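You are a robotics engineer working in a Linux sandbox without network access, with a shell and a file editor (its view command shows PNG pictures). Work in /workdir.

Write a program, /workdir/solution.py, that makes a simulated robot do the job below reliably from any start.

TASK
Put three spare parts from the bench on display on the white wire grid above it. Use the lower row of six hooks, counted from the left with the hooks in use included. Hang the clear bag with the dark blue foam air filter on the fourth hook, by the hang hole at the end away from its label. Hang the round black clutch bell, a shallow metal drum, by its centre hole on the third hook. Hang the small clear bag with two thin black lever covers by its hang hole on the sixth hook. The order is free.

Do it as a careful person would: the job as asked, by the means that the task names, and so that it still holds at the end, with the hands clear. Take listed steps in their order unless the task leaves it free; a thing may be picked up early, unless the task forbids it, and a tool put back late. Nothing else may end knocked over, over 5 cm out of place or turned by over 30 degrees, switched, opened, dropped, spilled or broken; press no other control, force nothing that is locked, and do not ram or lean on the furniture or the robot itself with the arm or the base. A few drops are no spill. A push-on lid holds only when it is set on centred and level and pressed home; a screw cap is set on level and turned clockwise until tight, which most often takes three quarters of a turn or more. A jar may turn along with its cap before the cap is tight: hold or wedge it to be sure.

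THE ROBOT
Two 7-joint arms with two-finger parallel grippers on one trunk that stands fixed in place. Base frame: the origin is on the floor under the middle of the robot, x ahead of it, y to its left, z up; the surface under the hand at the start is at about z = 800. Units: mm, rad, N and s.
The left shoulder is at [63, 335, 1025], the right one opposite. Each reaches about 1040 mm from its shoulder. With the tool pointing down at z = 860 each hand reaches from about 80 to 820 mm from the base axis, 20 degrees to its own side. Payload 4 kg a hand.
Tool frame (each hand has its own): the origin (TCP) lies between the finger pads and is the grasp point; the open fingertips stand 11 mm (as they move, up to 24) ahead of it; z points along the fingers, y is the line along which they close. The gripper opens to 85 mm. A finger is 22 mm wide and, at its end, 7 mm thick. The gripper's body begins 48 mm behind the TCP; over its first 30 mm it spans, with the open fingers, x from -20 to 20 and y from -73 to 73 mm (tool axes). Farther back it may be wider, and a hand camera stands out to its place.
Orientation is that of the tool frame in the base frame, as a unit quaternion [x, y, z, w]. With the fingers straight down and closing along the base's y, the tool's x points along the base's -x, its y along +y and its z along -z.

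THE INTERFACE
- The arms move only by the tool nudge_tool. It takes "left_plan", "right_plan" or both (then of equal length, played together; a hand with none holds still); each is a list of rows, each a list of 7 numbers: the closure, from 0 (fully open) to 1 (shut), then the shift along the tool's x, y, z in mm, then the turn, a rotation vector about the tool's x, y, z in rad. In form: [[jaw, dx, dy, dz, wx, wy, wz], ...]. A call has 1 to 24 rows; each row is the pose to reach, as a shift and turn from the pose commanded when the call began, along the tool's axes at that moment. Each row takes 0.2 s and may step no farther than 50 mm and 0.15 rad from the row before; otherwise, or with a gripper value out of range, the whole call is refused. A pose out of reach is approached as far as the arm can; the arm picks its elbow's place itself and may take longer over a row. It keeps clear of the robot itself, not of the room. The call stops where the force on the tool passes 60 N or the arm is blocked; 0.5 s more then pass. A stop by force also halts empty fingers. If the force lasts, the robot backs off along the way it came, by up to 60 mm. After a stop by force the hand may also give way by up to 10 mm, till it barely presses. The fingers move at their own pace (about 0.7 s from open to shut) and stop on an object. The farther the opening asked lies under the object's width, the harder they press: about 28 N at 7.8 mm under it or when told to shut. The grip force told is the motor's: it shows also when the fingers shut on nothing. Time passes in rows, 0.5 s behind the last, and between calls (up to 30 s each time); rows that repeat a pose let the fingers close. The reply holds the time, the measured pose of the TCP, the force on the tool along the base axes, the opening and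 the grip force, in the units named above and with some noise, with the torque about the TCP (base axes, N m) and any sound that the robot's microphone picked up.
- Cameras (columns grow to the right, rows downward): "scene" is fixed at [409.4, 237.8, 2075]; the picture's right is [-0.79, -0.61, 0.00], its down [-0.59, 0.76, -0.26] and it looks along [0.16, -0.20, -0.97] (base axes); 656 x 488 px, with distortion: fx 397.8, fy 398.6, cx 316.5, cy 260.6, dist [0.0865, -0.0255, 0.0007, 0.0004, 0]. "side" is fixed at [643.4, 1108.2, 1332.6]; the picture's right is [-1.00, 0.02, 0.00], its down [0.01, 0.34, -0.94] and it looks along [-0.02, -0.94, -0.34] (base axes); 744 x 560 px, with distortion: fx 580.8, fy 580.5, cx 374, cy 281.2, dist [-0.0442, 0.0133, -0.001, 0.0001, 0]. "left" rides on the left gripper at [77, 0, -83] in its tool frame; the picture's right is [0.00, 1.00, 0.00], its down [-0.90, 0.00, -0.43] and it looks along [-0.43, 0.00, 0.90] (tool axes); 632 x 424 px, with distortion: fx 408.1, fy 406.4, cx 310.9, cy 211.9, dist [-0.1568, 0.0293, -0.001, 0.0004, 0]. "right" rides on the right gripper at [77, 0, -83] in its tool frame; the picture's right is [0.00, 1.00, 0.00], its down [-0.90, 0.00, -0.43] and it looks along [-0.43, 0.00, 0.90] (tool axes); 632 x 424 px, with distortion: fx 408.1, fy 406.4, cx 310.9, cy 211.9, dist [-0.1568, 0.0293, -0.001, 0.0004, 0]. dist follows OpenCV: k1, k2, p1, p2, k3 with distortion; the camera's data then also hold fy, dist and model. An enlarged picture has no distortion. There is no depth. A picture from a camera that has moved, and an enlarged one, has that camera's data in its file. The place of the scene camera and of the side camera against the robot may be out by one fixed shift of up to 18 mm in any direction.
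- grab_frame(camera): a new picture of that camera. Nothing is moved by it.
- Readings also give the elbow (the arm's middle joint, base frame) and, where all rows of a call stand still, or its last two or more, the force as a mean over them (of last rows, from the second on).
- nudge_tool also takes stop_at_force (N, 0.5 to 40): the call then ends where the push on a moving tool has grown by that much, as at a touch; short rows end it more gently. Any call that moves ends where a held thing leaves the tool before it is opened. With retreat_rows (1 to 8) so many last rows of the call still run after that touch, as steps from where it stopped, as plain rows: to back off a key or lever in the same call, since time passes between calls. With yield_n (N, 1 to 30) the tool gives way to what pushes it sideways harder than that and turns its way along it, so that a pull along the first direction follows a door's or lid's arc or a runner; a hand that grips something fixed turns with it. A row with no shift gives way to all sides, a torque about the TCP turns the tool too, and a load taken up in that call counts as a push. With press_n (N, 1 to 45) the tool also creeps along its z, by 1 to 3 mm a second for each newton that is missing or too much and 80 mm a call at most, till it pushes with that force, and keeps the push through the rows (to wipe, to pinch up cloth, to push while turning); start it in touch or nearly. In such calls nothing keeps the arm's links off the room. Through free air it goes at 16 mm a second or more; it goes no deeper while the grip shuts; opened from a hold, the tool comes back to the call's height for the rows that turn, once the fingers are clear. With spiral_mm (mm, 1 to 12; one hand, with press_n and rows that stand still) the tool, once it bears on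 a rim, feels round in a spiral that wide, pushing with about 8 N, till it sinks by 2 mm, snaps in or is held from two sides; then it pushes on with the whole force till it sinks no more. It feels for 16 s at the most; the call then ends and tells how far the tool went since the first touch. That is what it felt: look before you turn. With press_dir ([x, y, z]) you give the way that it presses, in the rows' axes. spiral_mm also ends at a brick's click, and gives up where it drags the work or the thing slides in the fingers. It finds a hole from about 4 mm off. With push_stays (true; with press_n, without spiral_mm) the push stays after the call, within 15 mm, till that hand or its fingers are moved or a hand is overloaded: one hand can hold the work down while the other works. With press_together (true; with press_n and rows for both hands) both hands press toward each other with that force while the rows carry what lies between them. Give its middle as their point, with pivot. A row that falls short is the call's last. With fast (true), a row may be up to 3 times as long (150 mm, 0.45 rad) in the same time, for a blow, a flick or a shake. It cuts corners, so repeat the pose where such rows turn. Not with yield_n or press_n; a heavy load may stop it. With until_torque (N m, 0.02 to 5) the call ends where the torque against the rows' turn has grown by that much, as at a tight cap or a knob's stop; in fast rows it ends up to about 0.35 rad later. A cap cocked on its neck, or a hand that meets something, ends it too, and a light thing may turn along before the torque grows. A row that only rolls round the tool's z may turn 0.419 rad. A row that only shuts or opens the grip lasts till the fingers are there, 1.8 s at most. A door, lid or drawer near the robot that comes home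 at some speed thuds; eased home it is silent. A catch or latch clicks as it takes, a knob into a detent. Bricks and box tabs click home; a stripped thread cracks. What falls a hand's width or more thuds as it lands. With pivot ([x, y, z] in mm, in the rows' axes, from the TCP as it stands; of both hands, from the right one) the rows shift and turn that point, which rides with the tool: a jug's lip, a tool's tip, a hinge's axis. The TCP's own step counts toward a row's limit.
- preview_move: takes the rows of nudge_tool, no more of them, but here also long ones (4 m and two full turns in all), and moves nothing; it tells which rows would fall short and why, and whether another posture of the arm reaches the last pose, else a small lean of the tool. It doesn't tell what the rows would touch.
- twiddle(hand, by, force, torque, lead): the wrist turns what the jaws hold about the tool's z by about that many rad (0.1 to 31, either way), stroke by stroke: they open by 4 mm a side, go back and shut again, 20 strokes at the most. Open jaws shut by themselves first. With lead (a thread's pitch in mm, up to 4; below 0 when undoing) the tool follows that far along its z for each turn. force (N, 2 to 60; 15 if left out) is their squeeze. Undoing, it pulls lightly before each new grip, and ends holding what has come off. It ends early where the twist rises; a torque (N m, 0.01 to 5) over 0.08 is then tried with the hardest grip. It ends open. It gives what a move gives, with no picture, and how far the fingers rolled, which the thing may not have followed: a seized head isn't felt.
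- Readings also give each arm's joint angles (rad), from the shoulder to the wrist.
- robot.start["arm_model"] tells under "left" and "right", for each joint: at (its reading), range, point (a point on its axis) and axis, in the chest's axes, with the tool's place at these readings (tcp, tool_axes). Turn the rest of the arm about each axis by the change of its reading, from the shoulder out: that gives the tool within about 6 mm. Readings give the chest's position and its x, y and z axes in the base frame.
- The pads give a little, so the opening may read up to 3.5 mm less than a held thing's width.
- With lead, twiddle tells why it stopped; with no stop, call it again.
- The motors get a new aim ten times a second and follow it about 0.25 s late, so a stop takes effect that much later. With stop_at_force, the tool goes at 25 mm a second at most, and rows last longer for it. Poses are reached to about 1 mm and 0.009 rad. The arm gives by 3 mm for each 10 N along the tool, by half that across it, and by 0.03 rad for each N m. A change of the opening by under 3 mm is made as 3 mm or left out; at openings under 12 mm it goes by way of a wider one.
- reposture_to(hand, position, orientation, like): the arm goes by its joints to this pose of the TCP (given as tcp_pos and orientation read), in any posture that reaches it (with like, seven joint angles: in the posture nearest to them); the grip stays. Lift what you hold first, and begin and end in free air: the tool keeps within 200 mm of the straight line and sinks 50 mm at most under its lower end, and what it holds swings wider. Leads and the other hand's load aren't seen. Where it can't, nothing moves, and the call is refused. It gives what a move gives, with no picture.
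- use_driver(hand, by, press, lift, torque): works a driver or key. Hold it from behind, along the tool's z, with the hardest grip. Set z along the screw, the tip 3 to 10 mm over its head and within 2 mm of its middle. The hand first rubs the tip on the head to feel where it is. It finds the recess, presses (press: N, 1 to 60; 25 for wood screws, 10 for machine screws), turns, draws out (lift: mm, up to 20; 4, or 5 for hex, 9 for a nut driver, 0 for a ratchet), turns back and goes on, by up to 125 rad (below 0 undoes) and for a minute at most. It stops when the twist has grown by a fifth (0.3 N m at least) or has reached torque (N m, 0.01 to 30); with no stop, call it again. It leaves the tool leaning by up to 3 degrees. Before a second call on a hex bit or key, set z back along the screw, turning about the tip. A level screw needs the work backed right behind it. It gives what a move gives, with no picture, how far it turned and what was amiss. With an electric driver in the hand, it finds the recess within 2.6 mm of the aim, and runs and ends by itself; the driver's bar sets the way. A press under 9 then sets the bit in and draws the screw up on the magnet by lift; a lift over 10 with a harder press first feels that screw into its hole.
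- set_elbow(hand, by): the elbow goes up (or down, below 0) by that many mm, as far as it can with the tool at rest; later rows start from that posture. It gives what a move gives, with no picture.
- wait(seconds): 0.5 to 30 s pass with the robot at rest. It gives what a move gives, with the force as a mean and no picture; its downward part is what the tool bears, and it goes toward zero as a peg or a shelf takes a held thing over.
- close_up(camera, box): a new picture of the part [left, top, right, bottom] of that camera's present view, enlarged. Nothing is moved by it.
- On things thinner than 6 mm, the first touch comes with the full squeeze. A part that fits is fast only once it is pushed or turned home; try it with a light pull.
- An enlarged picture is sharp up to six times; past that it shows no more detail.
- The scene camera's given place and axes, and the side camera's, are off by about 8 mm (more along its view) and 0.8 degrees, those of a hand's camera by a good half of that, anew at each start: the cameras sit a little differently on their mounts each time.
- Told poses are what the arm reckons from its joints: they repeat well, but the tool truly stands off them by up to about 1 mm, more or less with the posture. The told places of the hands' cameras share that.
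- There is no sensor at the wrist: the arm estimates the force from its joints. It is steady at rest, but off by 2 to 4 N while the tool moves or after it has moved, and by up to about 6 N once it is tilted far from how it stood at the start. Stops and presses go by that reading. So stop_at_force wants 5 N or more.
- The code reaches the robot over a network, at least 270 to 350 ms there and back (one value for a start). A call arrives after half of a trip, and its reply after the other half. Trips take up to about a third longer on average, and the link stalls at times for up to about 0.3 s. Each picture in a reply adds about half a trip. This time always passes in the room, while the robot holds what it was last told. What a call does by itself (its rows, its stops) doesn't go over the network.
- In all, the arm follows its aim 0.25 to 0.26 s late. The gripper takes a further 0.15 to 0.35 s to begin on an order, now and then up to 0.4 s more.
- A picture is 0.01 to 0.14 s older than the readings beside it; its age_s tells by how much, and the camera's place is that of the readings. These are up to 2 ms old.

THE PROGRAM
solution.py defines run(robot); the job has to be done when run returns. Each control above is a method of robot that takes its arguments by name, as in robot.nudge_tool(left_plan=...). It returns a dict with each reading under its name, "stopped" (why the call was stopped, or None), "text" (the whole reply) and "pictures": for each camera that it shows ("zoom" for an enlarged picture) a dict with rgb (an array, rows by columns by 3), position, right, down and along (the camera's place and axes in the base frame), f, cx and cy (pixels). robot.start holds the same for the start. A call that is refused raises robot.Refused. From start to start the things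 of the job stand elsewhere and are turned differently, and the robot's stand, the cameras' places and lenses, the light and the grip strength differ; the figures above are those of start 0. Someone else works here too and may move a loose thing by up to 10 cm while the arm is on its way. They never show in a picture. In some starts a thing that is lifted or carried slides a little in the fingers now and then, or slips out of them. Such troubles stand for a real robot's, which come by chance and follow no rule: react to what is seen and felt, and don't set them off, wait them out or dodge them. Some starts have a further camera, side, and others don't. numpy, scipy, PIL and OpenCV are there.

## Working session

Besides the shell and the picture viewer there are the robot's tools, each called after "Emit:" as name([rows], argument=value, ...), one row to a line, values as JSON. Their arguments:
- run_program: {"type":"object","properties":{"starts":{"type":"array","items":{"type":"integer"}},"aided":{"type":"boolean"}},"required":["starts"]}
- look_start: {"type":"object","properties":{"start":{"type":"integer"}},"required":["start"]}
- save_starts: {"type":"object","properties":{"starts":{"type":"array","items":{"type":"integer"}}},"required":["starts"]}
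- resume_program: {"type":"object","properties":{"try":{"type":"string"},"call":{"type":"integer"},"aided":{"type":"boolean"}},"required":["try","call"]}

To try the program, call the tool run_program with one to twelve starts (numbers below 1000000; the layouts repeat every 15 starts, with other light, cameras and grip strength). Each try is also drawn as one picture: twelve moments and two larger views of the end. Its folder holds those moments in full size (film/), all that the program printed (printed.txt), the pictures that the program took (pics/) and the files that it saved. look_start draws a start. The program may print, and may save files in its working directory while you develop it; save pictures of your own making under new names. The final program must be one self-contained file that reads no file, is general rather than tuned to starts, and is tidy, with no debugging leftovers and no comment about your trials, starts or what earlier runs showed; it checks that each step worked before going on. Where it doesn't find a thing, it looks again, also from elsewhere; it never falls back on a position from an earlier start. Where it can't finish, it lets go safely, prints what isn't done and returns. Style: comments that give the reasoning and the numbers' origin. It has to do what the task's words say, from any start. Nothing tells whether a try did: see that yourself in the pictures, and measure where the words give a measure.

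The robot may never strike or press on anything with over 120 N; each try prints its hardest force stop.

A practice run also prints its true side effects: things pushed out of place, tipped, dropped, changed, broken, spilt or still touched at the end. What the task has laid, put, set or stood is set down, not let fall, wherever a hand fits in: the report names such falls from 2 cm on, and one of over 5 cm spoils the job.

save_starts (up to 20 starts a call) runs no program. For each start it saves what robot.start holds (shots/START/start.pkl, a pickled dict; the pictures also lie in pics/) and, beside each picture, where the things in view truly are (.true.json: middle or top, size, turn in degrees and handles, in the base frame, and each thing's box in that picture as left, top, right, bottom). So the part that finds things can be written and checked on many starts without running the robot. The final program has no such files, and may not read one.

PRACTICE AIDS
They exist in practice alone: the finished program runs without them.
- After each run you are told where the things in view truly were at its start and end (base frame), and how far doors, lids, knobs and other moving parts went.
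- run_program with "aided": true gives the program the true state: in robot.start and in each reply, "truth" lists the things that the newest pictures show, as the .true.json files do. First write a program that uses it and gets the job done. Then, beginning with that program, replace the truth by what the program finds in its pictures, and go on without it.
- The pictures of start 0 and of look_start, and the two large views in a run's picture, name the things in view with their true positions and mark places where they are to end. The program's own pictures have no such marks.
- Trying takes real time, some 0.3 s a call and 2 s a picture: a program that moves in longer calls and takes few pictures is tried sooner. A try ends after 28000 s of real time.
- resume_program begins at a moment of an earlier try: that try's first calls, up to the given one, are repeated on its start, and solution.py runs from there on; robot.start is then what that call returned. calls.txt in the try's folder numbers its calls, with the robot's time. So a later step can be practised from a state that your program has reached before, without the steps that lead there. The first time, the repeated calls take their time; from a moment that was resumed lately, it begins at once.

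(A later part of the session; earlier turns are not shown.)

```bash
cd /workdir && cat src/40_hooks.py src/45_parts.py src/50_arm.py
```

```text
# ------------------------------------------------------------------ the hooks

# A hook as measured in close pictures. Its frame lies in the bend, with x along the level
# wire toward the wall. The stub rises to a small ball at TIP.
WIRE_RADIUS, WIRE_LENGTH = 1.7, 100.0
TIP = np.array([-9.55, 0.0, 9.2])
WIRE = np.vstack([np.linspace(TIP, 0 * X, 28), np.linspace(0 * X, WIRE_LENGTH * X, 201)])
# The six hooks of a row sit on every third 50 mm mesh of the grid.
HOOK_PITCH, HOOKS_IN_ROW = 150.0, 6


def creaminess(view, blur):
    """The hooks are as bright as the wall and the grid, but a little more yellow."""
    red, green, blue = cv2.split(cv2.GaussianBlur(view.rgb, (0, 0), blur) + 1)
    return np.log((red + green) / (2 * blue))


class Hook(Shape):
    solids = [np.vstack([ball(0, WIRE_RADIUS), ball(WIRE_LENGTH * X, WIRE_RADIUS)]),
              np.vstack([ball(0, WIRE_RADIUS), ball(TIP, WIRE_RADIUS)]), ball(TIP, 1.85)]
    # Its borders are mostly darker than the wall, but brighter than the shadows on it.
    either_way, tolerance = True, 0.5

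    def outline(self, eye):
        """Only the front, so that the stub has its weight against the wire."""
        outline = joint_outline(self.solids, eye, spacing=0.7)
        return outline.only(outline.points[:, 0] < 25)

    def shade(self, view, blur):
        # The step in creaminess is about 0.04; this brings it to the size of the parts' contrast.
        return -10 * creaminess(view, blur)


def wire_evidence(views, xs, ys, zs):
    """For each height, depth and side, how much a level wire seems to begin there."""
    total, seen = np.zeros((2, len(zs), len(xs), len(ys)), np.float32)
    wire = np.arange(xs[0], xs[-1] + WIRE_LENGTH, xs[1] - xs[0])
    length, aside = len(wire) - len(xs), round(5 / (ys[1] - ys[0]))
    for view in views:
        cream = creaminess(view, 1.0)
        for k, z in enumerate(zs):
            flat, inside = view.flatten(cream, pose(z * Z), wire, ys)
            # A wire is creamier than what lies 5 mm to either side. The cap keeps print from winning.
            ridge = flat - np.maximum(np.roll(flat, aside, axis=1), np.roll(flat, -aside, axis=1))
            sums = np.cumsum(np.clip(ridge, -0.01, 0.025), axis=0)
            whole = inside[:-length] & inside[length:]
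            total[k] += whole * (sums[length:] - sums[:-length]) / length
            seen[k] += whole
    return total / np.maximum(seen, 3)


def goods_under(views, bend):
    """Whether something coloured or dark hangs in front of the white wall under this place."""
    plane = pose(bend + WIRE_LENGTH * 0.7 * X, turn(-Y * 90 * DEG))
    shares = []
    for view in sorted(views, key=lambda view: abs(view.eye[1] - bend[1]))[:3]:
        colour = np.log(cv2.GaussianBlur(view.rgb, (0, 0), 1.5) + 10)
        wall = np.median(colour[:view.size[1] // 2], axis=(0, 1))
        flat, inside = view.flatten(colour - wall, plane, np.arange(-70, -15, 2), np.arange(-25, 26, 2))
        # Shadows on the wall darken it by up to 0.5 and tint it by up to 0.1.
        tinted = np.ptp(flat, axis=2) > 0.13
        shares.append(np.mean(inside & (tinted | (flat.mean(axis=2) < -0.8))))
    return np.median(shares) > 0.35


def find_row(views, free):
    """Rough places of the lower row's bends, from the left, or None if the count does not come out.

    The wires give the line and the phase of the row. Along it, a hook counts where its wire
    shows or where goods hang, which may hide the wire. The hooks numbered `free` must be bare.
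    """
    xs, ys, zs = np.arange(820, 1100, 8.0), np.arange(-675, 825, 1.5), np.arange(1000, 1280, 2.0)
    evidence = maximum_filter(wire_evidence(views, xs, ys, zs), size=(3, 1, 3))
    teeth = evidence.reshape(len(zs), len(xs), -1, round(HOOK_PITCH / (ys[1] - ys[0])))
    k, i, phase = np.unravel_index(np.maximum(teeth, 0).sum(axis=2).argmax(), teeth[:, :, 0].shape)
    bends = [np.array([xs[i], y, zs[k]]) for y in ys[phase::teeth.shape[3]][::-1]]
    # A bare wire scores 0.007 to 0.018; wall, grid and shadows stay under 0.002.
    wires = teeth[k, i, ::-1, phase] > 0.0035
    goods = np.array([goods_under(views, bend) for bend in bends])
    rows = [bends[first:first + HOOKS_IN_ROW] for first in range(len(bends) - HOOKS_IN_ROW + 1)
            if (wires | goods)[first:first + HOOKS_IN_ROW].all()
            and all((wires & ~goods)[first + number - 1] for number in free)]
    return rows[0] if len(rows) == 1 else None


# ------------------------------------------------------------------ the parts

BENCH = 800.0


def corners(half_length, half_width):
    return np.array([[x, y, 0] for x in (-half_length, half_length) for y in (-half_width, half_width)])


class Part(Shape):
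    """A part's frame lies in its middle, z up as it lies on the bench, x toward a bag's hang hole.

    All sizes were measured in close pictures. The bags keep their shape and their holes
    hardly show, so a bag's pose is read from the dark goods in it.
    """

    name, hook, side = "", 0, ""
    rest = 8.0              # height of the frame above the bench
    rim = 0.0               # height of the outline in the frame
    hole = np.zeros(3)      # middle of the hole
    bore = 1.0              # half its length
    play = 2.0              # half its width, less the wire's radius
    floor = 1.2             # height of what the fingertips come down on
    spare = -0.5            # what the tips keep from it once they are shut
    extent = np.zeros(3)    # corners of all that is looked at
    core = (0.0, 0.0)       # x and y of a corner well inside the dark area
    grasp = 0.0             # x of the grasp
    width = 0.0             # what the opening reads on it
    gape = 85.0             # opening on the way down
    # The pitch at which it meets its hook. A bag's grip is only 7 mm deep, and the nearer upright
    # it is, the less of that a slide uses up. At 80 degrees the stub still has 1 mm of play.
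    meet = 80 * DEG
    sure = 0.68             # match from close by: over 0.78 in place, under 0.66 out of place
    headings = np.arange(0, 180, 4) * DEG

    def rightness(self, view, where):
        """What speaks for this way round, apart from the outline."""
        return 0.0

    def colour_fits(self, red, green, blue):
        """Black. Each colour is given as a share of the bench's, which takes out the light's cast."""
        return (red < 0.65) & (green > 0.85 * red) & (green < 1.45 * red)

    def candidates(self, view, count=3):
        """The poses on the bench at which the picture has most of the outline."""
        step, depth, margin = 2.5, 3.5, 36
        span = 1.1 * (view.eye[2] - BENCH) + margin * step
        middle = view.eye + view.camera[:3, 2] * (view.eye[2] - BENCH) / -view.camera[2, 2]
        xs, ys = (np.arange(middle[k] - span, middle[k] + span, step) for k in (0, 1))
        shade = self.shade(view, max(1.5 * view.scale_at(middle), 0.7))
        flat, inside = view.flatten(shade, pose((BENCH + self.rest + self.rim) * Z), xs, ys)
        outline = self.outline(3000 * Z)
        outline = outline.only(np.linspace(0, len(outline.points) - 1, 44).astype(int))
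        rows, columns = np.array(flat.shape) - 2 * margin
        scores = np.zeros((len(self.headings), rows, columns), np.float32)
        for score, heading in zip(scores, self.headings):
            outer, inner = (np.rint((outline.points + side * outline.bright) @ turn(Z * heading).T / step)
                            .astype(int)[:, :2] + margin for side in (depth, -depth))
            for (a, b), (c, d) in zip(outer, inner):
                score += capped(flat[a:a + rows, b:b + columns] - flat[c:c + rows, d:d + columns])
        best = scores.max(axis=0) * inside[margin:-margin, margin:-margin] / len(outline.points)
        best, found = cv2.GaussianBlur(best, (0, 0), 0.7), []
        # A whole outline scores 0.4.
        while len(found) < count and best.max() > 0.2:
            i, j = np.unravel_index(best.argmax(), best.shape)
            found.append(pose([xs[i + margin], ys[j + margin], BENCH + self.rest],
                              turn(Z * self.headings[scores[:, i, j].argmax()])))
            cv2.circle(best, (int(j), int(i)), 8, 0, -1)
        return found

    def in_view(self, view, where):
        """Whether most of the outline is in the picture and clear of the fingers."""
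        whole = self.outline(place(inv(where), view.eye))
        return len(self.visible(view, where).points) > 0.7 * len(whole.points)

    def has_colour(self, view, where):
        """Whether six patches of it have the right colour, save one that may glint."""
        patch = twists(x=(-3, 3, 1.5), y=(-3, 3, 1.5))[:, :3]
        centres = np.array([[[x * self.core[0], y * self.core[1], 0]] for x in (-1, 0, 1) for y in (-1, 1)])
        pixels = view.project(place(where, centres + patch))
        colours = [np.median(sample(channel, pixels), axis=1) / np.percentile(channel, 70)
                   for channel in cv2.split(view.rgb + 3)]
        return self.colour_fits(*colours).sum() >= 5

    def fit_lying(self, view, guess):
        """The pose near the guess, the right way round, and the share of the outline met."""
        results = []
        for half_turn in (0, math.pi)[:min(2, len(self.headings))]:
            where = guess @ pose(axes=turn(Z * half_turn))
            shifts = twists(x=(-6, 6, 1.5), y=(-4.5, 4.5, 1.5), rz=(-3 * DEG, 3 * DEG, 1.5 * DEG))
            where = self.best_shift([view], where, shifts, depth=2.0)
            where, share = self.fit([view], where, [3, 3, 3, 0.02, 0.02, 0.05], (6, 4, 3, 2))
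            results.append((share + self.rightness(view, where), share, where))
        _, share, where = max(results, key=lambda result: result[0])
        return where, share

    def fit_held(self, view, guess):
        """The pose near the guess for a part that may have slid between the pads and pivoted on them."""
        results = []
        wide = twists(x=(-24, 8, 2), z=(-12, 8, 2), ry=(-16 * DEG, 16 * DEG, 4 * DEG))
        fine = twists(x=(-3, 3, 0.75), z=(-5, 5, 1), ry=(-6 * DEG, 6 * DEG, 2 * DEG))
        for where in (guess, self.best_shift([view], guess, wide, 1.5)):
            where = self.best_shift([view], where, fine, 0.6)
            results.append(self.fit([view], where, [3, 1, 3, 0.02, 0.08, 0.03], (4, 3, 2)))
        return max(results, key=lambda result: result[1])


class Filter(Part):
    name, hook, side = "the air filter", 4, "left"
    solids = [rounded_box([2, 0, 0], [65.9, 39.95, 7.55], 6.7)]
    rest, hole, extent, core = 8.4, np.array([98.5, 0, 0]), corners(100, 45), (45, 20)
    # As near the middle as leaves the hole, and with it the hook, in the camera's view.
    grasp, width = 28.0, 80.0

    def rightness(self, view, where):
        """The white and blue label lies beyond the foam at the end away from the hole."""
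        red, _, blue = cv2.split(view.rgb + 10)
        blueness = np.log(blue / red)
        ends = [view.flatten(blueness, where, sign * np.arange(76, 97), np.arange(-38, 39)) for sign in (-1, 1)]
        # An end that is out of the picture counts as midway between wood and label.
        label, hole = (np.median(flat[inside]) if inside.mean() > 0.3 else np.median(blueness) + 0.2
                       for flat, inside in ends)
        return 3 * (label - hole)

    def colour_fits(self, red, green, blue):
        """Dark blue: green is up to 1.3 times red in the foam, and over 1.6 in the ink pad and the tray."""
        return (blue > 1.45 * green) & (green < 1.47 * red)


class Covers(Part):
    name, hook, side = "the lever covers", 6, "right"
    # The covers taper away from the hole, which tells the way round.
    solids = [rod(y, [(47.5, 8.0), (-42, 6.85), (-44.3, 6.05), (-46.6, 3.7)]) for y in (-12, 12)]
    hole, extent, core = np.array([60.6, 0, 0]), corners(55, 25), (28, 12)
    width, gape = 40.0, 52.0


class Bell(Part):
    name, hook, side = "the clutch bell", 3, "left"
    rest, rim, extent, core = 12.0, 12.0, corners(45, 45), (22, 18)
    # It is held by its hub, with both fingers in the drum: the bore then lies free between them.
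    hole, bore, play, floor = np.array([0, 0, -3.0]), 9.0, 4.5, -9.0
    # The hub sits 4 mm off the pads' middle, on the side that will be up, which leaves room to slide.
    grasp, width, gape, spare = -4.0, 21.3, 42.0, 1.0
    # The long bore must lean about halfway between the stub (44 degrees) and the level wire.
    meet, sure = 65 * DEG, 0.45
    headings = np.zeros(1)

    def outline(self, eye):
        """The inner border of the rim, where the black inside meets the brighter edge."""
        cos, sin = circle(120)
        outward = np.column_stack([cos, sin, 0 * cos])
        return Outline(42.17 * outward + self.rim * Z, np.cross(Z, outward), outward)

    def fit_held(self, view, guess):
        return Part.fit_held(BellBeforeWall(), view, guess)


class BellBeforeWall(Bell):
    def sharp(self, view):
        """Bright tones are pressed together, or the rim's outer border, 1.3 mm off, would win."""
        return view.warm / (view.warm + 15)

    def shade(self, view, blur):
        return cv2.GaussianBlur(self.sharp(view), (0, 0), blur)


# ------------------------------------------------------------------ the arms

class Arm:
    """One arm with its gripper and camera."""

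    # From shoulder to wrist the stretched arm is 734 mm; the wrist lies 310 mm behind the TCP.
    REACH, HAND = 715.0, 310.0

    def __init__(self, robot, side):
        self.robot, self.side = robot, side
        self.sign = 1 if side == "left" else -1
        self.shoulder = np.array([63.0, 335.0 * self.sign, 1025.0])
        self.closure = 0.0
        self.note(robot.start)
        # Rows count from the commanded pose. Counting from the measured one would double the error.
        self.aim = self.pose
        self.first_picture = robot.start["pictures"][side]
        self.mount = self.told_mount = inv(self.pose) @ told_pose(self.first_picture)
        self.offsets = []

    def note(self, reply):
        axes = Rotation.from_quat(reply[self.side + "_orientation"]).as_matrix()
        self.pose = pose(reply[self.side + "_tcp_pos"], axes)
        self.opening = reply[self.side + "_width"]

    def arrive(self, reply, target):
        self.note(reply)
        distance, angle = gap(self.pose, target)
        self.aim = self.pose if reply["stopped"] or distance > 4 or angle > 0.04 else target
        return reply["stopped"]

    def view_of(self, picture):
        tool = told_pose(picture) @ inv(self.told_mount)
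        # From pose to pose the camera's told place is truer than the tool's, but it stands off by
        # up to 2 mm. That changes with the posture, so the mean since the last long move is taken out.
        self.offsets.append(self.pose[:3, 3] - tool[:3, 3])
        tool = pose(np.mean(self.offsets, axis=0)) @ tool
        return View(picture, tool @ self.mount, tool, self.opening)

    def look(self):
        return self.view_of(self.robot.grab_frame(camera=self.side)["pictures"][self.side])

    def look_closely(self, points, margin=25):
        """An enlarged picture round some points."""
        view = View(self.first_picture, self.pose @ self.mount)
        pixels = view.project(points)
        low, high = pixels.min(axis=0) - margin, pixels.max(axis=0) + margin
        half = min(np.max((high - low) / view.size), 1) * view.size / 2
        middle = np.clip((low + high) / 2, half, view.size - half)
        box = [int(round(value)) for value in (*(middle - half), *(middle + half))]
        return self.view_of(self.robot.close_up(camera=self.side, box=box)["pictures"]["zoom"])

    def play(self, poses, **options):
        """Go through the poses, one a row. Returns why the arm stopped short, or None."""
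        # 20 rows of at most 0.14 rad stay under half a turn, where a rotation vector is unique.
        for first in range(0, len(poses), 20):
            batch = poses[first:first + 20]
            steps = [inv(self.aim) @ target for target in batch]
            rows = [[self.closure, *step[:3, 3].tolist(), *rotvec_of(step).tolist()] for step in steps]
            stopped = self.arrive(self.robot.nudge_tool(**{self.side + "_plan": rows}, **options), batch[-1])
            if stopped:
                return stopped
            if gap(self.aim, batch[-1])[0] > 4:
                return "the pose is out of reach"
        return None

    def move(self, *targets, step=35.0, **options):
        """Go straight to each target in turn, by at most `step` mm a row."""
        poses = [self.aim]
        for target in targets:
            start = poses[-1]
            distance, angle = gap(start, target)
            count = max(1, math.ceil(distance / step), math.ceil(angle / min(0.12, step / 100)))
            spin = rotvec_of(inv(start) @ target)
            poses += [pose(start[:3, 3] + (target[:3, 3] - start[:3, 3]) * share,
                           start[:3, :3] @ turn(spin * share)) for share in np.arange(1, count + 1) / count]
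        return self.play(poses[1:], **options)

    def grip(self, opening):
        self.closure = float(np.clip(1 - opening / 85, 0, 1))
        self.play([self.aim] * 2)

    def holds(self):
        """Whether something is between the fingers, once they have had time to shut."""
        if self.closure < 1:
            return False
        self.grip(0)
        return self.opening > 5

    def wrist(self, target):
        """The wrist's place from the shoulder."""
        return place(target, -self.HAND * Z) - self.shoulder

    def within_reach(self, target):
        """The pose, drawn level toward the shoulder if the arm would fall short of it."""
        wrist = self.wrist(target)
        share = math.sqrt(max(self.REACH ** 2 - wrist[2] ** 2, 0)) / np.linalg.norm(wrist[:2])
        return pose(min(share - 1, 0) * wrist * [1, 1, 0]) @ target

    def bearing(self, target):
        x, y, _ = self.wrist(target)
        return math.atan2(y, x)

    def reposture(self, target, like):
        """Long ways go by the joints: along rows the posture drifts, even into joint limits."""
        try:
            reply = self.robot.reposture_to(
                hand=self.side, position=target[:3, 3].tolist(), like=[float(q) for q in like],
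                orientation=Rotation.from_matrix(target[:3, :3]).as_quat().tolist())
        except self.robot.Refused:
            return self.move(target)
        self.offsets = []
        return self.arrive(reply, target)

    def over_bench(self, target):
        """Go to a pose with the fingers down, elbow up and the last joint taking the heading."""
        bearing = self.bearing(target)
        roll = np.clip(wrap(heading_of(target) - bearing), -2.9, 2.9)
        return self.reposture(target, [-self.sign * bearing, 0.5, 0, 1.5, 0, 1.1, -self.sign * roll])

    def before_grid(self, target):
        """Go to a pose that faces the wall with the elbow swung out, so that the wrist stays bent."""
        return self.reposture(target, [-self.sign * self.bearing(target) - 0.6, 0.7, -1.0, 1.7, 1.9, 0.9, -1.4])

    def park(self):
        """Out to the arm's own side, clear of the other arm and of the work."""
        return self.over_bench(pose([380, 480 * self.sign, 1100], attitude(0)))
```

```bash
cd /workdir && cat src/60_job.py; cat dev/dbg.py; cat dev/lg.sh
```

```text
# ------------------------------------------------------------------ finding the hooks

# The hand's pitch for carrying and for letting go: nearly level, so that the part is upright.
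UPRIGHT = 87 * DEG
HOOK = Hook()


def facing_tip(bend, pitch, tip_in_tool):
    """The pose of the raised hand that has the hook's tip at the given place in the tool's frame."""
    axes = attitude(0, pitch)
    return pose(bend + TIP - axes @ np.array(tip_in_tool, float), axes)


def stand_off(bend):
    """Where the hand waits before a hook; even the long bag swings clear of everything there."""
    return pose(bend + TIP + [-170, 0, 15], attitude(0, UPRIGHT))


def survey_row(arms, free):
    """Rough places of the six hooks, from pictures taken along the wall."""
    views = []
    # Steps unlike the hooks' pitch, and two heights, keep different hooks from lining up.
    for places in ([(520, 1190), (410, 1240), (300, 1190), (190, 1240), (80, 1190)],
                   [(570, 1260), (465, 1170), (355, 1260), (245, 1170), (135, 1260)]):
        for arm, shift in ((arms["left"], 0), (arms["right"], -440)):
            for y, z in places:
                arm.before_grid(pose([700, y + shift, z], attitude(0, 78 * DEG)))
                views.append(arm.look())
            arm.park()
        bends = find_row(views, free)
        if bends is not None:
            return bends
    raise Trouble("the row of hooks was not found")


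def measure_hook(arm, part, rough):
    """The bend of a hook, measured in the posture in which the part will meet it.

    The arm's own error of up to 2 mm changes with the posture; this way it cancels.
    """
    for sideways in (1.0, 0.7):
        arm.before_grid(stand_off(rough))
        views = []
        for tip in ([45, 80 * sideways, 110], [45, -80 * sideways, 110]):
            arm.move(facing_tip(rough, part.meet, tip))
            views.append(arm.look_closely(rough + [TIP - 35 * X, 70 * X], margin=40))
        where = HOOK.best_shift(views, pose(rough), twists(x=(-36, 36, 2), y=(-6, 6, 1), z=(-6, 6, 1)), 1.2)
        bend, views = where[:3, 3], []
        for tip in ([50, 55 * sideways, 50], [15, 0, 60], [50, -55 * sideways, 50], [58, 0, 40]):
            arm.move(facing_tip(bend, part.meet, tip))
            views.append(arm.look_closely(bend + [TIP, 0 * X, 35 * X]))
        where = HOOK.best_shift(views, where, twists(x=(-4, 4, 0.5), y=(-3, 3, 0.5), z=(-3, 3, 0.5)), 0.6)
        where, share = HOOK.fit(views, where, [2, 2, 2, 0.003, 0.003, 0.005], (8, 6, 5))
        arm.move(stand_off(bend))
        if share > 0.47:
            return where[:3, 3]
    raise Trouble("its hook was not seen clearly")


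# ------------------------------------------------------------------ picking a part up

def grasp_pose(part, where, height):
    """The hand straight over the grasp, with the camera toward the hole and the TCP at `height`."""
    x, y, _ = place(where, part.grasp * X)
    heading = heading_of(where) if len(part.headings) > 1 else 0.0
    return pose([x, y, height], attitude(heading))


def spot(arm, part):
    """The part's pose if it lies in the camera's present view, else None."""
    view = arm.look()
    results = [part.fit_lying(view, guess) for guess in part.candidates(view)]
    results = [(where, share) for where, share in results
               if share > 0.5 and part.in_view(view, where) and part.has_colour(view, where)]
    for where, _ in sorted(results, key=lambda result: -result[1])[:2]:
        close = arm.look_closely(place(where, part.extent))
        where, share = part.fit_lying(close, where)
        if share > 0.6:
            return where
    return None


def search(arm, part, hint):
    """Look for the part where it was last, then all over the arm's side of the bench."""
    # A picture takes in about 300 by 600 mm; the later spots lie between the first four.
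    spots = [(600, 280), (400, 280), (400, -50), (600, -50),
             (500, 480), (500, 120), (750, 280), (750, 0), (330, 120), (330, 480)]
    spots = [(x, y * arm.sign) for x, y in spots]
    for x, y in ([] if hint is None else [hint[:2]]) + spots:
        # Raised by 15 degrees, the camera has the spot in the clear part of its view.
        arm.over_bench(arm.within_reach(pose([x, y, 1130], attitude(0, 15 * DEG))))
        where = spot(arm, part)
        if where is not None:
            return where
    raise Trouble("it was not found on the bench")


def still_there(arm, part, where):
    """The refined pose, provided that the part still lies as it did."""
    view = arm.look()
    where = part.best_shift([view], where, twists(x=(-4, 4, 1), y=(-4, 4, 1)), 1.5)
    where, share = part.fit([view], where, [2, 2, 2, 0.02, 0.02, 0.03], (6, 4, 3))
    if share < part.sure:
        raise Trouble("it no longer lay under the hand")
    return where


def hover_over(arm, part, where):
    """Bring the hand over the part till two looks agree, since it may be moved meanwhile."""
    for _ in range(5):
        arm.over_bench(arm.within_reach(grasp_pose(part, where, BENCH + 190)))
        before, where = where, spot(arm, part)
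        if where is None:
            break
        distance, angle = gap(grasp_pose(part, before, 0), grasp_pose(part, where, 0))
        if distance < 25 and angle < 0.5:
            return where
    raise Trouble("it was no longer where it had been seen")


def check_grip(arm, part):
    if abs(arm.opening - part.width) > 4:
        raise Trouble("it was not in the fingers")


def pick(arm, part, where):
    """Grasp the part and lift it. Returns its pose in the hand."""
    arm.closure = 1 - part.gape / 85
    # The fingertips stop 25 mm over the top of the part for a last look.
    if arm.move(grasp_pose(part, where, where[2, 3] + part.rest + 25 + fingertip(part.gape))):
        raise Trouble("the hand did not get to it")
    where = still_there(arm, part, where)
    # The grip is only as deep as the bag's seam lets it be, so the depth is felt, not reckoned.
    touch = where[2, 3] + part.floor + fingertip(part.gape)
    arm.move(grasp_pose(part, where, touch + 22), step=15)
    touched = arm.move(grasp_pose(part, where, touch - 14), step=8, stop_at_force=6)
    if not touched or arm.pose[2, 3] > touch + 6:
        raise Trouble("the fingers did not get down beside it")
    where = still_there(arm, part, where)
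    # The tips swing forward as they shut.
    arm.move(pose(Z * (fingertip(part.width) - fingertip(part.gape) + part.spare)) @ arm.aim)
    arm.grip(0)
    check_grip(arm, part)
    # The pads centre the part and set it square.
    along = place(inv(arm.pose), where[:3, 3])[0]
    held = pose([along, 0, fingertip(part.width) + part.floor + max(part.spare, 0)], attitude(0))
    arm.move(arm.within_reach(pose(Z * 75) @ arm.aim), step=20)
    check_grip(arm, part)
    return held


def let_go(arm, part, where):
    """Free the hand after a setback. What it still holds is first set down where it came from."""
    if arm.holds():
        if arm.pose[2, 3] > BENCH + 120:
            arm.over_bench(arm.within_reach(grasp_pose(part, where, BENCH + 150)))
        arm.move(grasp_pose(part, where, BENCH + 15), step=8, stop_at_force=6)
    arm.grip(part.gape)
    if arm.pose[2, 3] < BENCH + 150:
        arm.move(arm.within_reach(pose(Z * (BENCH + 190 - arm.aim[2, 3])) @ arm.aim))
    arm.grip(85)


# ------------------------------------------------------------------ hanging a part up

# The hole is led this far past the bend, well onto the level wire.
DEPTH = 34.0


def see_in_hand(arm, part, held):
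    """The part's present pose in the hand."""
    for _ in range(2):
        view = arm.look()
        check_grip(arm, part)
        where, share = part.fit_held(view, view.tool @ held)
        if share > part.sure:
            return inv(view.tool) @ where
    raise Trouble("it was not seen clearly in the hand")


def threaded(part, bend, depth):
    """The part's pose with its hole `depth` mm past the bend, the wire amid its bore."""
    axes = turn(-Y * np.interp(depth, [0, 22], [part.meet, UPRIGHT]))
    up, _, out = (WIRE @ axes).T
    within = up[np.abs(out + depth) <= part.bore]
    height = (within.min() + within.max()) / 2 if len(within) else up[0]
    return pose(bend + axes @ ([height, 0, -depth] - part.hole), axes)


def hand_for(part, bend, held, depth):
    """The hand that has the hole on the wire at that depth. Of the part's turn only the pitch is undone."""
    target = threaded(part, bend, depth)
    pivot = math.atan2(held[2, 0], held[0, 0])
    axes = target[:3, :3] @ attitude(0) @ turn(Y * pivot)
    return pose(place(target, part.hole) - axes @ place(held, part.hole), axes)


def wire_in_hole(part, where, bend):
    """How far the wire passes beside the hole's middle, and how far its tip has come through."""
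    wire = place(inv(where), bend + WIRE) - part.hole
    return np.linalg.norm(wire, axis=1).min(), wire[0, 2] + part.bore


def line_up(arm, part, bend, held, depth):
    """Bring the hole before the tip, anew whenever the part has slid on the way."""
    for _ in range(4):
        arm.move(hand_for(part, bend, held, depth), step=15)
        before, held = held, see_in_hand(arm, part, held)
        if np.linalg.norm(place(before, part.hole) - place(held, part.hole)) < 2.5:
            break
    return held


def thread(arm, part, bend, held):
    """Lead the hole over the hook's tip as far as the bend. Returns the part's pose in the hand."""
    clear = -np.linalg.norm(TIP) - part.bore - 10
    depths = np.arange(clear + 3, 0.1, 1.5)
    arm.move(hand_for(part, bend, held, clear - 20))
    # After a miss it is aimed alike once more, as the part may have slid; then round about.
    for up, aside in ((0, 0), (0, 0), (-2, 0), (2, 0), (0, -2), (0, 2)):
        aimed = bend + attitude(0, part.meet) @ [up, aside, 0]
        held = line_up(arm, part, aimed, held, clear)
        way = [hand_for(part, aimed, held, depth) for depth in depths]
        arm.move(*way, step=4, stop_at_force=8)
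        reached = np.argmin([gap(arm.pose, step)[0] for step in way])
        held = see_in_hand(arm, part, held)
        beside, through = wire_in_hole(part, arm.pose @ held, aimed)
        if beside < part.play + 1.5 and through > 6:
            return aimed, held
        arm.move(*way[reached::-1], step=4)
    raise Trouble("its hole did not go over the hook")


def hang(arm, part, bend, held):
    """Carry the part to its hook and leave it there."""
    arm.before_grid(stand_off(bend))
    bend, held = thread(arm, part, bend, see_in_hand(arm, part, held))
    way = [hand_for(part, bend, held, depth) for depth in np.arange(2, DEPTH + 1, 2)]
    # The part is set down on the wire before the fingers open.
    arm.move(*way, pose(-part.play * Z) @ way[-1], step=5, stop_at_force=12)
    # Opened wider, the fingers would catch the inside of the bell as they leave.
    arm.grip(part.width + 14)


def back_off(arm):
    arm.move(arm.aim @ pose(-30 * Z), step=8)


def hangs(arm, part, bend):
    """Whether the part is seen to hang on the wire by its hole."""
    for tip in ([50, 0, 130], [20, 0, 190]):
        arm.move(facing_tip(bend, 70 * DEG, tip))
        arm.grip(85)
        view = arm.look()
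        where = pose(bend + DEPTH * X - part.play * Z, turn(-Y * 90 * DEG)) @ pose(-part.hole)
        shifts = twists(x=(-4, 4, 2), y=(-8, 8, 2), z=(-30, 40, 5), rz=(-4 * DEG, 4 * DEG, 2 * DEG))
        where = part.best_shift([view], where, shifts, 2.5)
        where, share = part.fit([view], where, [3, 3, 10, 0.1, 0.1, 0.05])
        if share > 0.55 and wire_in_hole(part, where, bend)[0] < part.play + 5:
            return True
    return False


def display(arm, part, rough):
    """Get one part from the bench onto its hook."""
    bend, hint = measure_hook(arm, part, rough), None
    for _ in range(12):
        where = search(arm, part, hint)
        try:
            where = hover_over(arm, part, where)
            hang(arm, part, bend, pick(arm, part, where))
        except Trouble as trouble:
            print(f"{part.name}: {trouble}")
        hint = arm.pose[:3, 3]
        if np.linalg.norm(hint - bend) < 130:
            back_off(arm)
            # Even a part that slipped out may have been on the wire by then.
            if not arm.holds() and hangs(arm, part, bend):
                return
        let_go(arm, part, where)
    raise Trouble("it kept getting away")


def run(robot):
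    arms = {side: Arm(robot, side) for side in ("left", "right")}
    parts = [Filter(), Bell(), Covers()]
    for arm in arms.values():
        arm.mount, _ = calibrate(arm.first_picture, arm.told_mount)
    arms["right"].park()
    row = survey_row(arms, [part.hook for part in parts])
    for part in parts:
        arm = arms[part.side]
        try:
            display(arm, part, row[part.hook - 1])
            print(f"{part.name} hangs on hook {part.hook}")
        except Trouble as trouble:
            print(f"not done: {part.name}: {trouble}")
        arm.park()

# ---- development only
import pickle, builtins, time, functools, traceback
_n=[0]; _log=open('log.txt','w'); _last={}; _stack=[]
np.set_printoptions(linewidth=250,suppress=True,precision=1)
def log(*a): print(' '*len(_stack)+' '.join(str(x) for x in a),file=_log,flush=True)
def P(m): return f"{m[:3,3]}{rotvec_of(m)/DEG}"
def show(x):
    if isinstance(x,np.ndarray) and x.shape==(4,4): return P(x)
    if isinstance(x,(tuple,list)): return '('+', '.join(show(y) for y in x)+')'
    if isinstance(x,(float,np.floating)): return f'{x:.3g}'
    return str(x)
def truth(part):
    k={'Filter':'air','Covers':'lever','Bell':'clutch'}[type(part).__name__]
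    t=[x for x in _last.get('truth') or [] if x['name'].startswith(k)]
    return t[0] if t else None
_note=Arm.note
def note(self,r): _note(self,r); _last.update(r)
Arm.note=note
_vo=Arm.view_of
def view_of(self,p):
    v=_vo(self,p); _n[0]+=1; name=f"v{_n[0]:03d}_{_stack[0] if _stack else ''}_{_stack[-1] if _stack else ''}"
    q={k:x for k,x in p.items() if k!='rgb'}; q['png']=cv2.imencode('.jpg',np.asarray(p['rgb'])[...,::-1],[1,97,cv2.IMWRITE_JPEG_SAMPLING_FACTOR,cv2.IMWRITE_JPEG_SAMPLING_FACTOR_444])[1]
    pickle.dump(dict(picture=q,camera=v.camera,tool=v.tool,opening=v.opening,read={k:x for k,x in _last.items() if k not in('pictures','text')}),open(name+'.pkl','wb'))
    log('pic',name); return v
Arm.view_of=view_of
_arr=Arm.arrive
def arrive(self,r,t):
    s=_arr(self,r,t); log('.',self.side[0],'t',r['t'],t[:3,3],'e',self.pose[:3,3]-t[:3,3],'F',r[self.side+'_ft_force'],'w',self.opening,'q',' '.join(f'{q:.2f}' for q in r[self.side+'_joint angles']),(s or '')[:75],[l for l in r['text'].split('\n') if 'sound' in l or 'hear' in l] or ''); return s
Arm.arrive=arrive
def traced(name):
    f=globals()[name]
    def g(*a,**k):
        part=[x for x in a if isinstance(x,Part)]
        _stack.append(type(part[0]).__name__ if part and not _stack else name); t0=time.process_time()
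        try: r=f(*a,**k)
        except Exception as e:
            log('EXC',name,repr(e)); raise
        finally: _stack.pop()
        extra=''
        if part and truth(part[0]):
            t=truth(part[0]); extra=f"TRUE {t['centre']} yaw {t['yaw']+90} tilt {t.get('tilt')}"
            if name=='see_in_hand': extra=f"TRUE in hand {place(inv(a[0].pose),t['centre'])} tilt {t.get('tilt')}"
        if name=='see_in_hand' and r is not None: extra=f"hole {place(r,part[0].hole)} turn {rotvec_of(pose(axes=attitude(0))@r)/DEG} "+extra; log('=',name,r[:3,3],extra)
        else: log('=',name,show(r),extra,f'cpu {time.process_time()-t0:.1f}')
        return r
    globals()[name]=g
for _f in 'calibrate find_row survey_row measure_hook spot search still_there hover_over pick see_in_hand wire_in_hole thread let_go hang hangs display'.split(): traced(_f)
_fit=Shape.fit
def fit(self,views,guess,*a,**k):
    r=_fit(self,views,guess,*a,**k); log('fit',type(self).__name__,P(r[0]),f'share {r[1]:.2f}','moved',P(inv(guess)@r[0])); return r
Shape.fit=fit
# usage: lg.sh run  -> condensed log
grep -v "pic v\|^ *fit \|calibrate" /workdir/runs/$1/log.txt | awk '/^ *\. /{ if ($0 ~ /stopped|sound|hear/) print; next} {print}' | cut -c1-${2:-200}
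```

```bash
cd /workdir && sh dev/lg.sh 014_start3 210 | sed -n 1,140p; cat runs/014_start3/printed.txt
```

```text
 = find_row ([ 940.   475.5 1128. ], [ 940.   325.5 1128. ], [ 940.   175.5 1128. ], [ 940.    25.5 1128. ], [ 940.  -124.5 1128. ], [ 940.  -274.5 1128. ])  cpu 4.5
= survey_row ([ 940.   475.5 1128. ], [ 940.   325.5 1128. ], [ 940.   175.5 1128. ], [ 940.    25.5 1128. ], [ 940.  -124.5 1128. ], [ 940.  -274.5 1128. ])  cpu 4.7
 = measure_hook [ 930.7   24.8 1127.9] TRUE [624.0, 269.0, 808.0] yaw 183.0 tilt 0 cpu 0.7
  = spot [625.  269.1 809.9][  -1.1    2.8 -176.6] TRUE [624.0, 269.0, 808.0] yaw 183.0 tilt 0 cpu 0.6
 = search [625.  269.1 809.9][  -1.1    2.8 -176.6] TRUE [624.0, 269.0, 808.0] yaw 183.0 tilt 0 cpu 0.7
  = spot [623.8 269.8 808.5][   0.5    0.1 -176.6] TRUE [624.0, 269.0, 808.0] yaw 183.0 tilt 0 cpu 0.4
 = hover_over [623.8 269.8 808.5][   0.5    0.1 -176.6] TRUE [624.0, 269.0, 808.0] yaw 183.0 tilt 0 cpu 0.4
  = still_there [623.9 269.6 808.9][   0.1    0.  -176.7] TRUE [624.0, 269.0, 808.0] yaw 183.0 tilt 0 cpu 0.0
  . l t 121.9 [596.  267.9 807.1] e [ 0.3  0.1 12.9] F [-0.5, 0.4, 4.6] w 85.2 q -0.01 0.79 -0.22 1.46 0.20 0.91 2.82 stopped in row 5 (left hand): the force on the tool changed by as much as w 
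  = still_there [623.8 269.6 808.9][   0.1   -0.  -176.7] TRUE [624.0, 269.0, 808.0] yaw 183.0 tilt 0 cpu 0.1
 = pick [-27.5   0.   14. ][180.   0.   0.] TRUE [624.0, 270.0, 883.0] yaw 183.0 tilt 0 cpu 0.1
  = see_in_hand [-27.5  -0.1  14. ] hole [71.   0.3 14. ] turn [ 0.1  0.  -0.3] TRUE in hand [-27.5  -0.1  13.9] tilt 87
   = see_in_hand [-27.5  -0.1  14. ] hole [71.   0.3 14. ] turn [ 0.1 -0.  -0.2] TRUE in hand [-28.1  -0.3  14.3] tilt 80
   = see_in_hand [-27.5  -0.1  14. ] hole [71.   0.3 14. ] turn [ 0.1  0.  -0.2] TRUE in hand [-27.6   0.3  14. ] tilt 80
   = wire_in_hole (1.26, 11.1) TRUE [913.0, 24.0, 1031.0] yaw 0.0 tilt 80 cpu 0.0
  = thread ([ 930.7   24.8 1127.9], [-27.5  -0.1  14. ][-179.9   -0.4   -0. ]) TRUE [913.0, 24.0, 1031.0] yaw 0.0 tilt 80 cpu 0.3
 = hang None TRUE [967.0, 25.0, 1027.0] yaw 0.0 tilt 92 cpu 0.4
  = wire_in_hole (1.89, 45.5) TRUE [965.0, 25.0, 1027.0] yaw 0.0 tilt 90 cpu 0.0
 = hangs True TRUE [965.0, 25.0, 1027.0] yaw 0.0 tilt 90 cpu 0.1
= display None TRUE [965.0, 25.0, 1027.0] yaw 0.0 tilt 90 cpu 2.4
 = measure_hook [ 930.1  175.3 1127.6] TRUE [305.0, 363.0, 812.0] yaw 253.0 tilt 0 cpu 0.7
  = spot None TRUE [305.0, 363.0, 812.0] yaw 253.0 tilt 0 cpu 0.1
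  = spot [305.7 361.8 814. ][-0.  -0.2  0. ] TRUE [305.0, 363.0, 812.0] yaw 253.0 tilt 0 cpu 0.1
 = search [305.7 361.8 814. ][-0.  -0.2  0. ] TRUE [305.0, 363.0, 812.0] yaw 253.0 tilt 0 cpu 0.2
  = spot [305.4 362.6 813.4][-0.1 -0.4  0. ] TRUE [305.0, 363.0, 812.0] yaw 253.0 tilt 0 cpu 0.1
 = hover_over [305.4 362.6 813.4][-0.1 -0.4  0. ] TRUE [305.0, 363.0, 812.0] yaw 253.0 tilt 0 cpu 0.1
  = still_there [305.5 363.1 812.5][-0.1 -0.2 -0. ] TRUE [305.0, 363.0, 812.0] yaw 253.0 tilt 0 cpu 0.0
  . l t 214.2 [301.5 363.1 811.3] e [-0.8  0.2 13.8] F [-0.1, 1.4, 4.6] w 42.4 q -0.49 0.34 -0.43 2.44 0.36 0.41 -0.25 stopped in row 4 (left hand): the force on the tool changed by as much as w 
  = still_there [305.5 362.8 812.3][-0.  -0.2 -0. ] TRUE [305.0, 363.0, 812.0] yaw 253.0 tilt 0 cpu 0.0
  . l t 219.4 [300.7 363.3 902.9] e [ 0.2  0.4 -7.5] F [0.2, 1.8, 0.0] w 0.0 q -0.66 0.12 -0.57 2.33 0.11 0.71 0.02 stopped in row 4 (left hand): the held thing left the tool; the commanded p 
  EXC pick Trouble('it was not in the fingers')
 = let_go None TRUE [304.0, 364.0, 812.0] yaw 256.0 tilt 0 cpu 0.0
  = spot [304.1 363.5 814.3][-0.  -0.5  0. ] TRUE [304.0, 364.0, 812.0] yaw 256.0 tilt 0 cpu 0.1
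 = search [304.1 363.5 814.3][-0.  -0.5  0. ] TRUE [304.0, 364.0, 812.0] yaw 256.0 tilt 0 cpu 0.1
  = spot [304.1 363.4 813.1][-0.  -0.4  0. ] TRUE [304.0, 364.0, 812.0] yaw 256.0 tilt 0 cpu 0.1
 = hover_over [304.1 363.4 813.1][-0.  -0.4  0. ] TRUE [304.0, 364.0, 812.0] yaw 256.0 tilt 0 cpu 0.1
  = still_there [304.  363.7 812.2][-0.1 -0.2 -0. ] TRUE [304.0, 364.0, 812.0] yaw 256.0 tilt 0 cpu 0.0
  . l t 239.0 [300.  363.7 811. ] e [ 0.5 -0.  14.2] F [-0.9, 1.4, 4.9] w 42.4 q -0.47 0.34 -0.41 2.44 0.35 0.41 -0.24 stopped in row 5 (left hand): the force on the tool changed by as much as w 
  = still_there [303.9 363.7 812.3][-0.  -0.2  0. ] TRUE [304.0, 364.0, 812.0] yaw 256.0 tilt 0 cpu 0.0
 = pick [ 3.9  0.  15.6][180.   0.   0.] TRUE [304.0, 364.0, 887.0] yaw 256.0 tilt 0 cpu 0.1
  . l t 246.3 [ 750.6  175.3 1151.8] e [-300.8  126.8 -165.7] F [-2.6, -0.3, -0.8] w 0.0 q -0.54 -0.01 -0.63 2.21 0.09 0.44 -0.17 stopped in row 6 (left hand): the held thing left the tool; the commanded p 
   EXC see_in_hand Trouble('it was not in the fingers')
  EXC hang Trouble('it was not in the fingers')
 = let_go None TRUE [416.0, 320.0, 812.0] yaw 256.0 tilt 0 cpu 0.0
  = spot [416.9 319.7 814.6][-0.1 -0.4  0. ] TRUE [416.0, 320.0, 812.0] yaw 256.0 tilt 0 cpu 0.1
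 = search [416.9 319.7 814.6][-0.1 -0.4  0. ] TRUE [416.0, 320.0, 812.0] yaw 256.0 tilt 0 cpu 0.2
  = spot [416.3 320.4 813.9][-0.1 -0.4 -0. ] TRUE [416.0, 320.0, 812.0] yaw 256.0 tilt 0 cpu 0.1
 = hover_over [416.3 320.4 813.9][-0.1 -0.4 -0. ] TRUE [416.0, 320.0, 812.0] yaw 256.0 tilt 0 cpu 0.1
  = still_there [416.3 320.5 812.8][-0.3 -0.  -0. ] TRUE [416.0, 320.0, 812.0] yaw 256.0 tilt 0 cpu 0.0
  . l t 266.5 [412.3 320.5 811.6] e [-0.2 -0.  13.8] F [-0.4, 1.5, 3.1] w 42.0 q -0.16 0.48 -0.25 2.12 0.21 0.57 -0.24 stopped in row 5 (left hand): the force on the tool changed by as much as w 
  = still_there [416.1 320.4 812.6][-0.1  0.  -0. ] TRUE [416.0, 320.0, 812.0] yaw 256.0 tilt 0 cpu 0.0
  . l t 271.7 [412.1 320.5 903.2] e [-0.2  0.2 -9. ] F [-1.2, 0.9, -0.1] w 0.0 q -0.21 0.33 -0.30 2.04 0.14 0.79 -0.17 stopped in row 4 (left hand): the held thing left the tool; the commanded p 
  EXC pick Trouble('it was not in the fingers')
 = let_go None TRUE [417.0, 320.0, 812.0] yaw 255.0 tilt 0 cpu 0.0
  = spot [417.  319.3 815.2][-0.  -0.5  0. ] TRUE [417.0, 320.0, 812.0] yaw 255.0 tilt 0 cpu 0.2
 = search [417.  319.3 815.2][-0.  -0.5  0. ] TRUE [417.0, 320.0, 812.0] yaw 255.0 tilt 0 cpu 0.2
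  = spot [417.  318.9 813.2][-0.1 -0.4 -0. ] TRUE [417.0, 320.0, 812.0] yaw 255.0 tilt 0 cpu 0.1
 = hover_over [417.  318.9 813.2][-0.1 -0.4 -0. ] TRUE [417.0, 320.0, 812.0] yaw 255.0 tilt 0 cpu 0.1
  = still_there [416.9 319.2 812.3][-0.2 -0.1 -0. ] TRUE [417.0, 320.0, 812.0] yaw 255.0 tilt 0 cpu 0.0
  . l t 290.4 [412.9 319.2 811. ] e [-0.1 -0.2 14.3] F [-0.8, -0.5, 2.0] w 42.4 q -0.16 0.48 -0.25 2.12 0.21 0.56 -0.23 stopped in row 4 (left hand): the force on the tool changed by as much as w 
  = still_there [416.8 319.4 812.3][-0.1  0.  -0. ] TRUE [417.0, 320.0, 812.0] yaw 255.0 tilt 0 cpu 0.0
  . l t 295.5 [412.8 319.  903.1] e [ 0.7 -0.3  0.4] F [1.8, 0.4, 0.3] w 0.0 q -0.21 0.31 -0.30 2.02 0.12 0.82 -0.15 stopped in row 4 (left hand): the held thing left the tool; the commanded p 
  EXC pick Trouble('it was not in the fingers')
 = let_go None TRUE [417.0, 316.0, 812.0] yaw 256.0 tilt 0 cpu 0.0
  = spot [417.6 315.6 815. ][-0.1 -0.6 -0. ] TRUE [417.0, 316.0, 812.0] yaw 256.0 tilt 0 cpu 0.2
 = search [417.6 315.6 815. ][-0.1 -0.6 -0. ] TRUE [417.0, 316.0, 812.0] yaw 256.0 tilt 0 cpu 0.2
  = spot [417.6 315.7 813.3][-0.1 -0.4 -0. ] TRUE [417.0, 316.0, 812.0] yaw 256.0 tilt 0 cpu 0.1
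 = hover_over [417.6 315.7 813.3][-0.1 -0.4 -0. ] TRUE [417.0, 316.0, 812.0] yaw 256.0 tilt 0 cpu 0.1
  = still_there [417.4 315.7 812.4][-0.2 -0.1 -0. ] TRUE [417.0, 316.0, 812.0] yaw 256.0 tilt 0 cpu 0.0
  . l t 314.1 [413.4 315.7 811.2] e [ 0.2 -0.5 14.2] F [0.4, 2.2, 2.5] w 42.0 q -0.15 0.48 -0.25 2.12 0.22 0.57 -0.26 stopped in row 5 (left hand): the force on the tool changed by as much as w 
  = still_there [417.3 316.1 812.4][-0. -0. -0.] TRUE [417.0, 316.0, 812.0] yaw 256.0 tilt 0 cpu 0.0
 = pick [ 3.9  0.  15.6][180.   0.   0.] TRUE [417.0, 316.0, 887.0] yaw 256.0 tilt 0 cpu 0.1
  = see_in_hand [ 4.2 -0.  16.4] hole [ 4.2 -0.  19.4] turn [-0.  -1.3 -0. ] TRUE in hand [ 4.1  0.  15.4] tilt 87
   = see_in_hand [ 4.1 -0.1 16.4] hole [ 4.2 -0.1 19.4] turn [ 0.  -1.3  0. ] TRUE in hand [ 3.5  0.6 16.4] tilt 64
   = see_in_hand [ 4.1 -0.1 16.4] hole [ 4.2 -0.1 19.4] turn [-0.  -1.3 -0. ] TRUE in hand [ 2.8  0.3 15.9] tilt 64
   = wire_in_hole (1.44, 21.7) TRUE [927.0, 176.0, 1129.0] yaw 240.0 tilt 64 cpu 0.0
  = thread ([ 930.1  175.3 1127.6], [ 4.1 -0.1 16.4][180.   0.  -2.]) TRUE [927.0, 176.0, 1129.0] yaw 240.0 tilt 64 cpu 0.3
 = hang None TRUE [961.0, 175.0, 1123.0] yaw 180.0 tilt 90 cpu 0.4
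  = wire_in_hole (0.874, 45.5) TRUE [961.0, 175.0, 1123.0] yaw 180.0 tilt 90 cpu 0.0
 = hangs True TRUE [961.0, 175.0, 1123.0] yaw 180.0 tilt 90 cpu 0.1
= display None TRUE [961.0, 175.0, 1123.0] yaw 180.0 tilt 90 cpu 3.4
 = measure_hook [ 930.1 -273.5 1127.8] TRUE [383.0, 54.0, 808.0] yaw 9.0 tilt 0 cpu 0.9
  = spot None TRUE [383.0, 54.0, 808.0] yaw 9.0 tilt 0 cpu 0.4
  = spot [382.8  51.8 807.9][6.3 0.4 8.7] TRUE [383.0, 54.0, 808.0] yaw 9.0 tilt 0 cpu 0.6
 = search [382.8  51.8 807.9][6.3 0.4 8.7] TRUE [383.0, 54.0, 808.0] yaw 9.0 tilt 0 cpu 1.1
  = spot [383.2  54.7 808.4][ 0.4 -1.4  9. ] TRUE [383.0, 54.0, 808.0] yaw 9.0 tilt 0 cpu 0.8
 = hover_over [383.2  54.7 808.4][ 0.4 -1.4  9. ] TRUE [383.0, 54.0, 808.0] yaw 9.0 tilt 0 cpu 0.8
  = still_there [382.9  54.9 807.7][-0.2 -0.4  9.1] TRUE [383.0, 54.0, 808.0] yaw 9.0 tilt 0 cpu 0.1
  . r t 403.1 [382.9  54.9 815.1] e [ 0.5  0.1 14.2] F [1.9, 0.4, 1.3] w 52.4 q 0.86 0.69 -0.02 1.61 0.02 0.84 -0.72 stopped in row 5 (right hand): the force on the tool changed by as much as  
  = still_there [382.9  54.8 807.9][ 0.  -0.2  9.1] TRUE [383.0, 54.0, 808.0] yaw 9.0 tilt 0 cpu 0.1
 = pick [-0.2  0.  23.2][180.   0.   0.] TRUE [382.0, 54.0, 882.0] yaw 9.0 tilt 0 cpu 0.2
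  = see_in_hand [-1.7 -0.1 27. ] hole [58.9 -0.1 27. ] turn [0. 0. 0.] TRUE in hand [-1.9  1.6 26.6] tilt 87
   = see_in_hand [-1.7 -0.1 26.9] hole [58.9 -0.1 26.9] turn [-0.1  0.   0. ] TRUE in hand [-1.3  0.9 25.8] tilt 80
   = see_in_hand [-1.7 -0.1 26.9] hole [58.9 -0.2 26.9] turn [-0.3 -0.   0.1] TRUE in hand [-1.4  1.3 26.7] tilt 80
   = wire_in_hole (0.238, 11.3) TRUE [919.0, -275.0, 1069.0] yaw 0.0 tilt 80 cpu 0.0
  = thread ([ 930.1 -273.5 1127.8], [-1.7 -0.1 26.9][179.7  -0.1  -0. ]) TRUE [919.0, -275.0, 1069.0] yaw 0.0 tilt 80 cpu 0.3
 = hang None TRUE [967.0, -275.0, 1065.0] yaw 0.0 tilt 92 cpu 0.5
  = wire_in_hole (3.18, 45.2) TRUE [964.0, -275.0, 1065.0] yaw 0.0 tilt 90 cpu 0.0
 = hangs True TRUE [964.0, -275.0, 1065.0] yaw 0.0 tilt 90 cpu 0.1
= display None TRUE [964.0, -275.0, 1065.0] yaw 0.0 tilt 90 cpu 3.6
the air filter hangs on hook 4
the clutch bell: it was not in the fingers
the clutch bell: it was not in the fingers
the clutch bell: it was not in the fingers
the clutch bell: it was not in the fingers
the clutch bell hangs on hook 3
the lever covers hangs on hook 6
```

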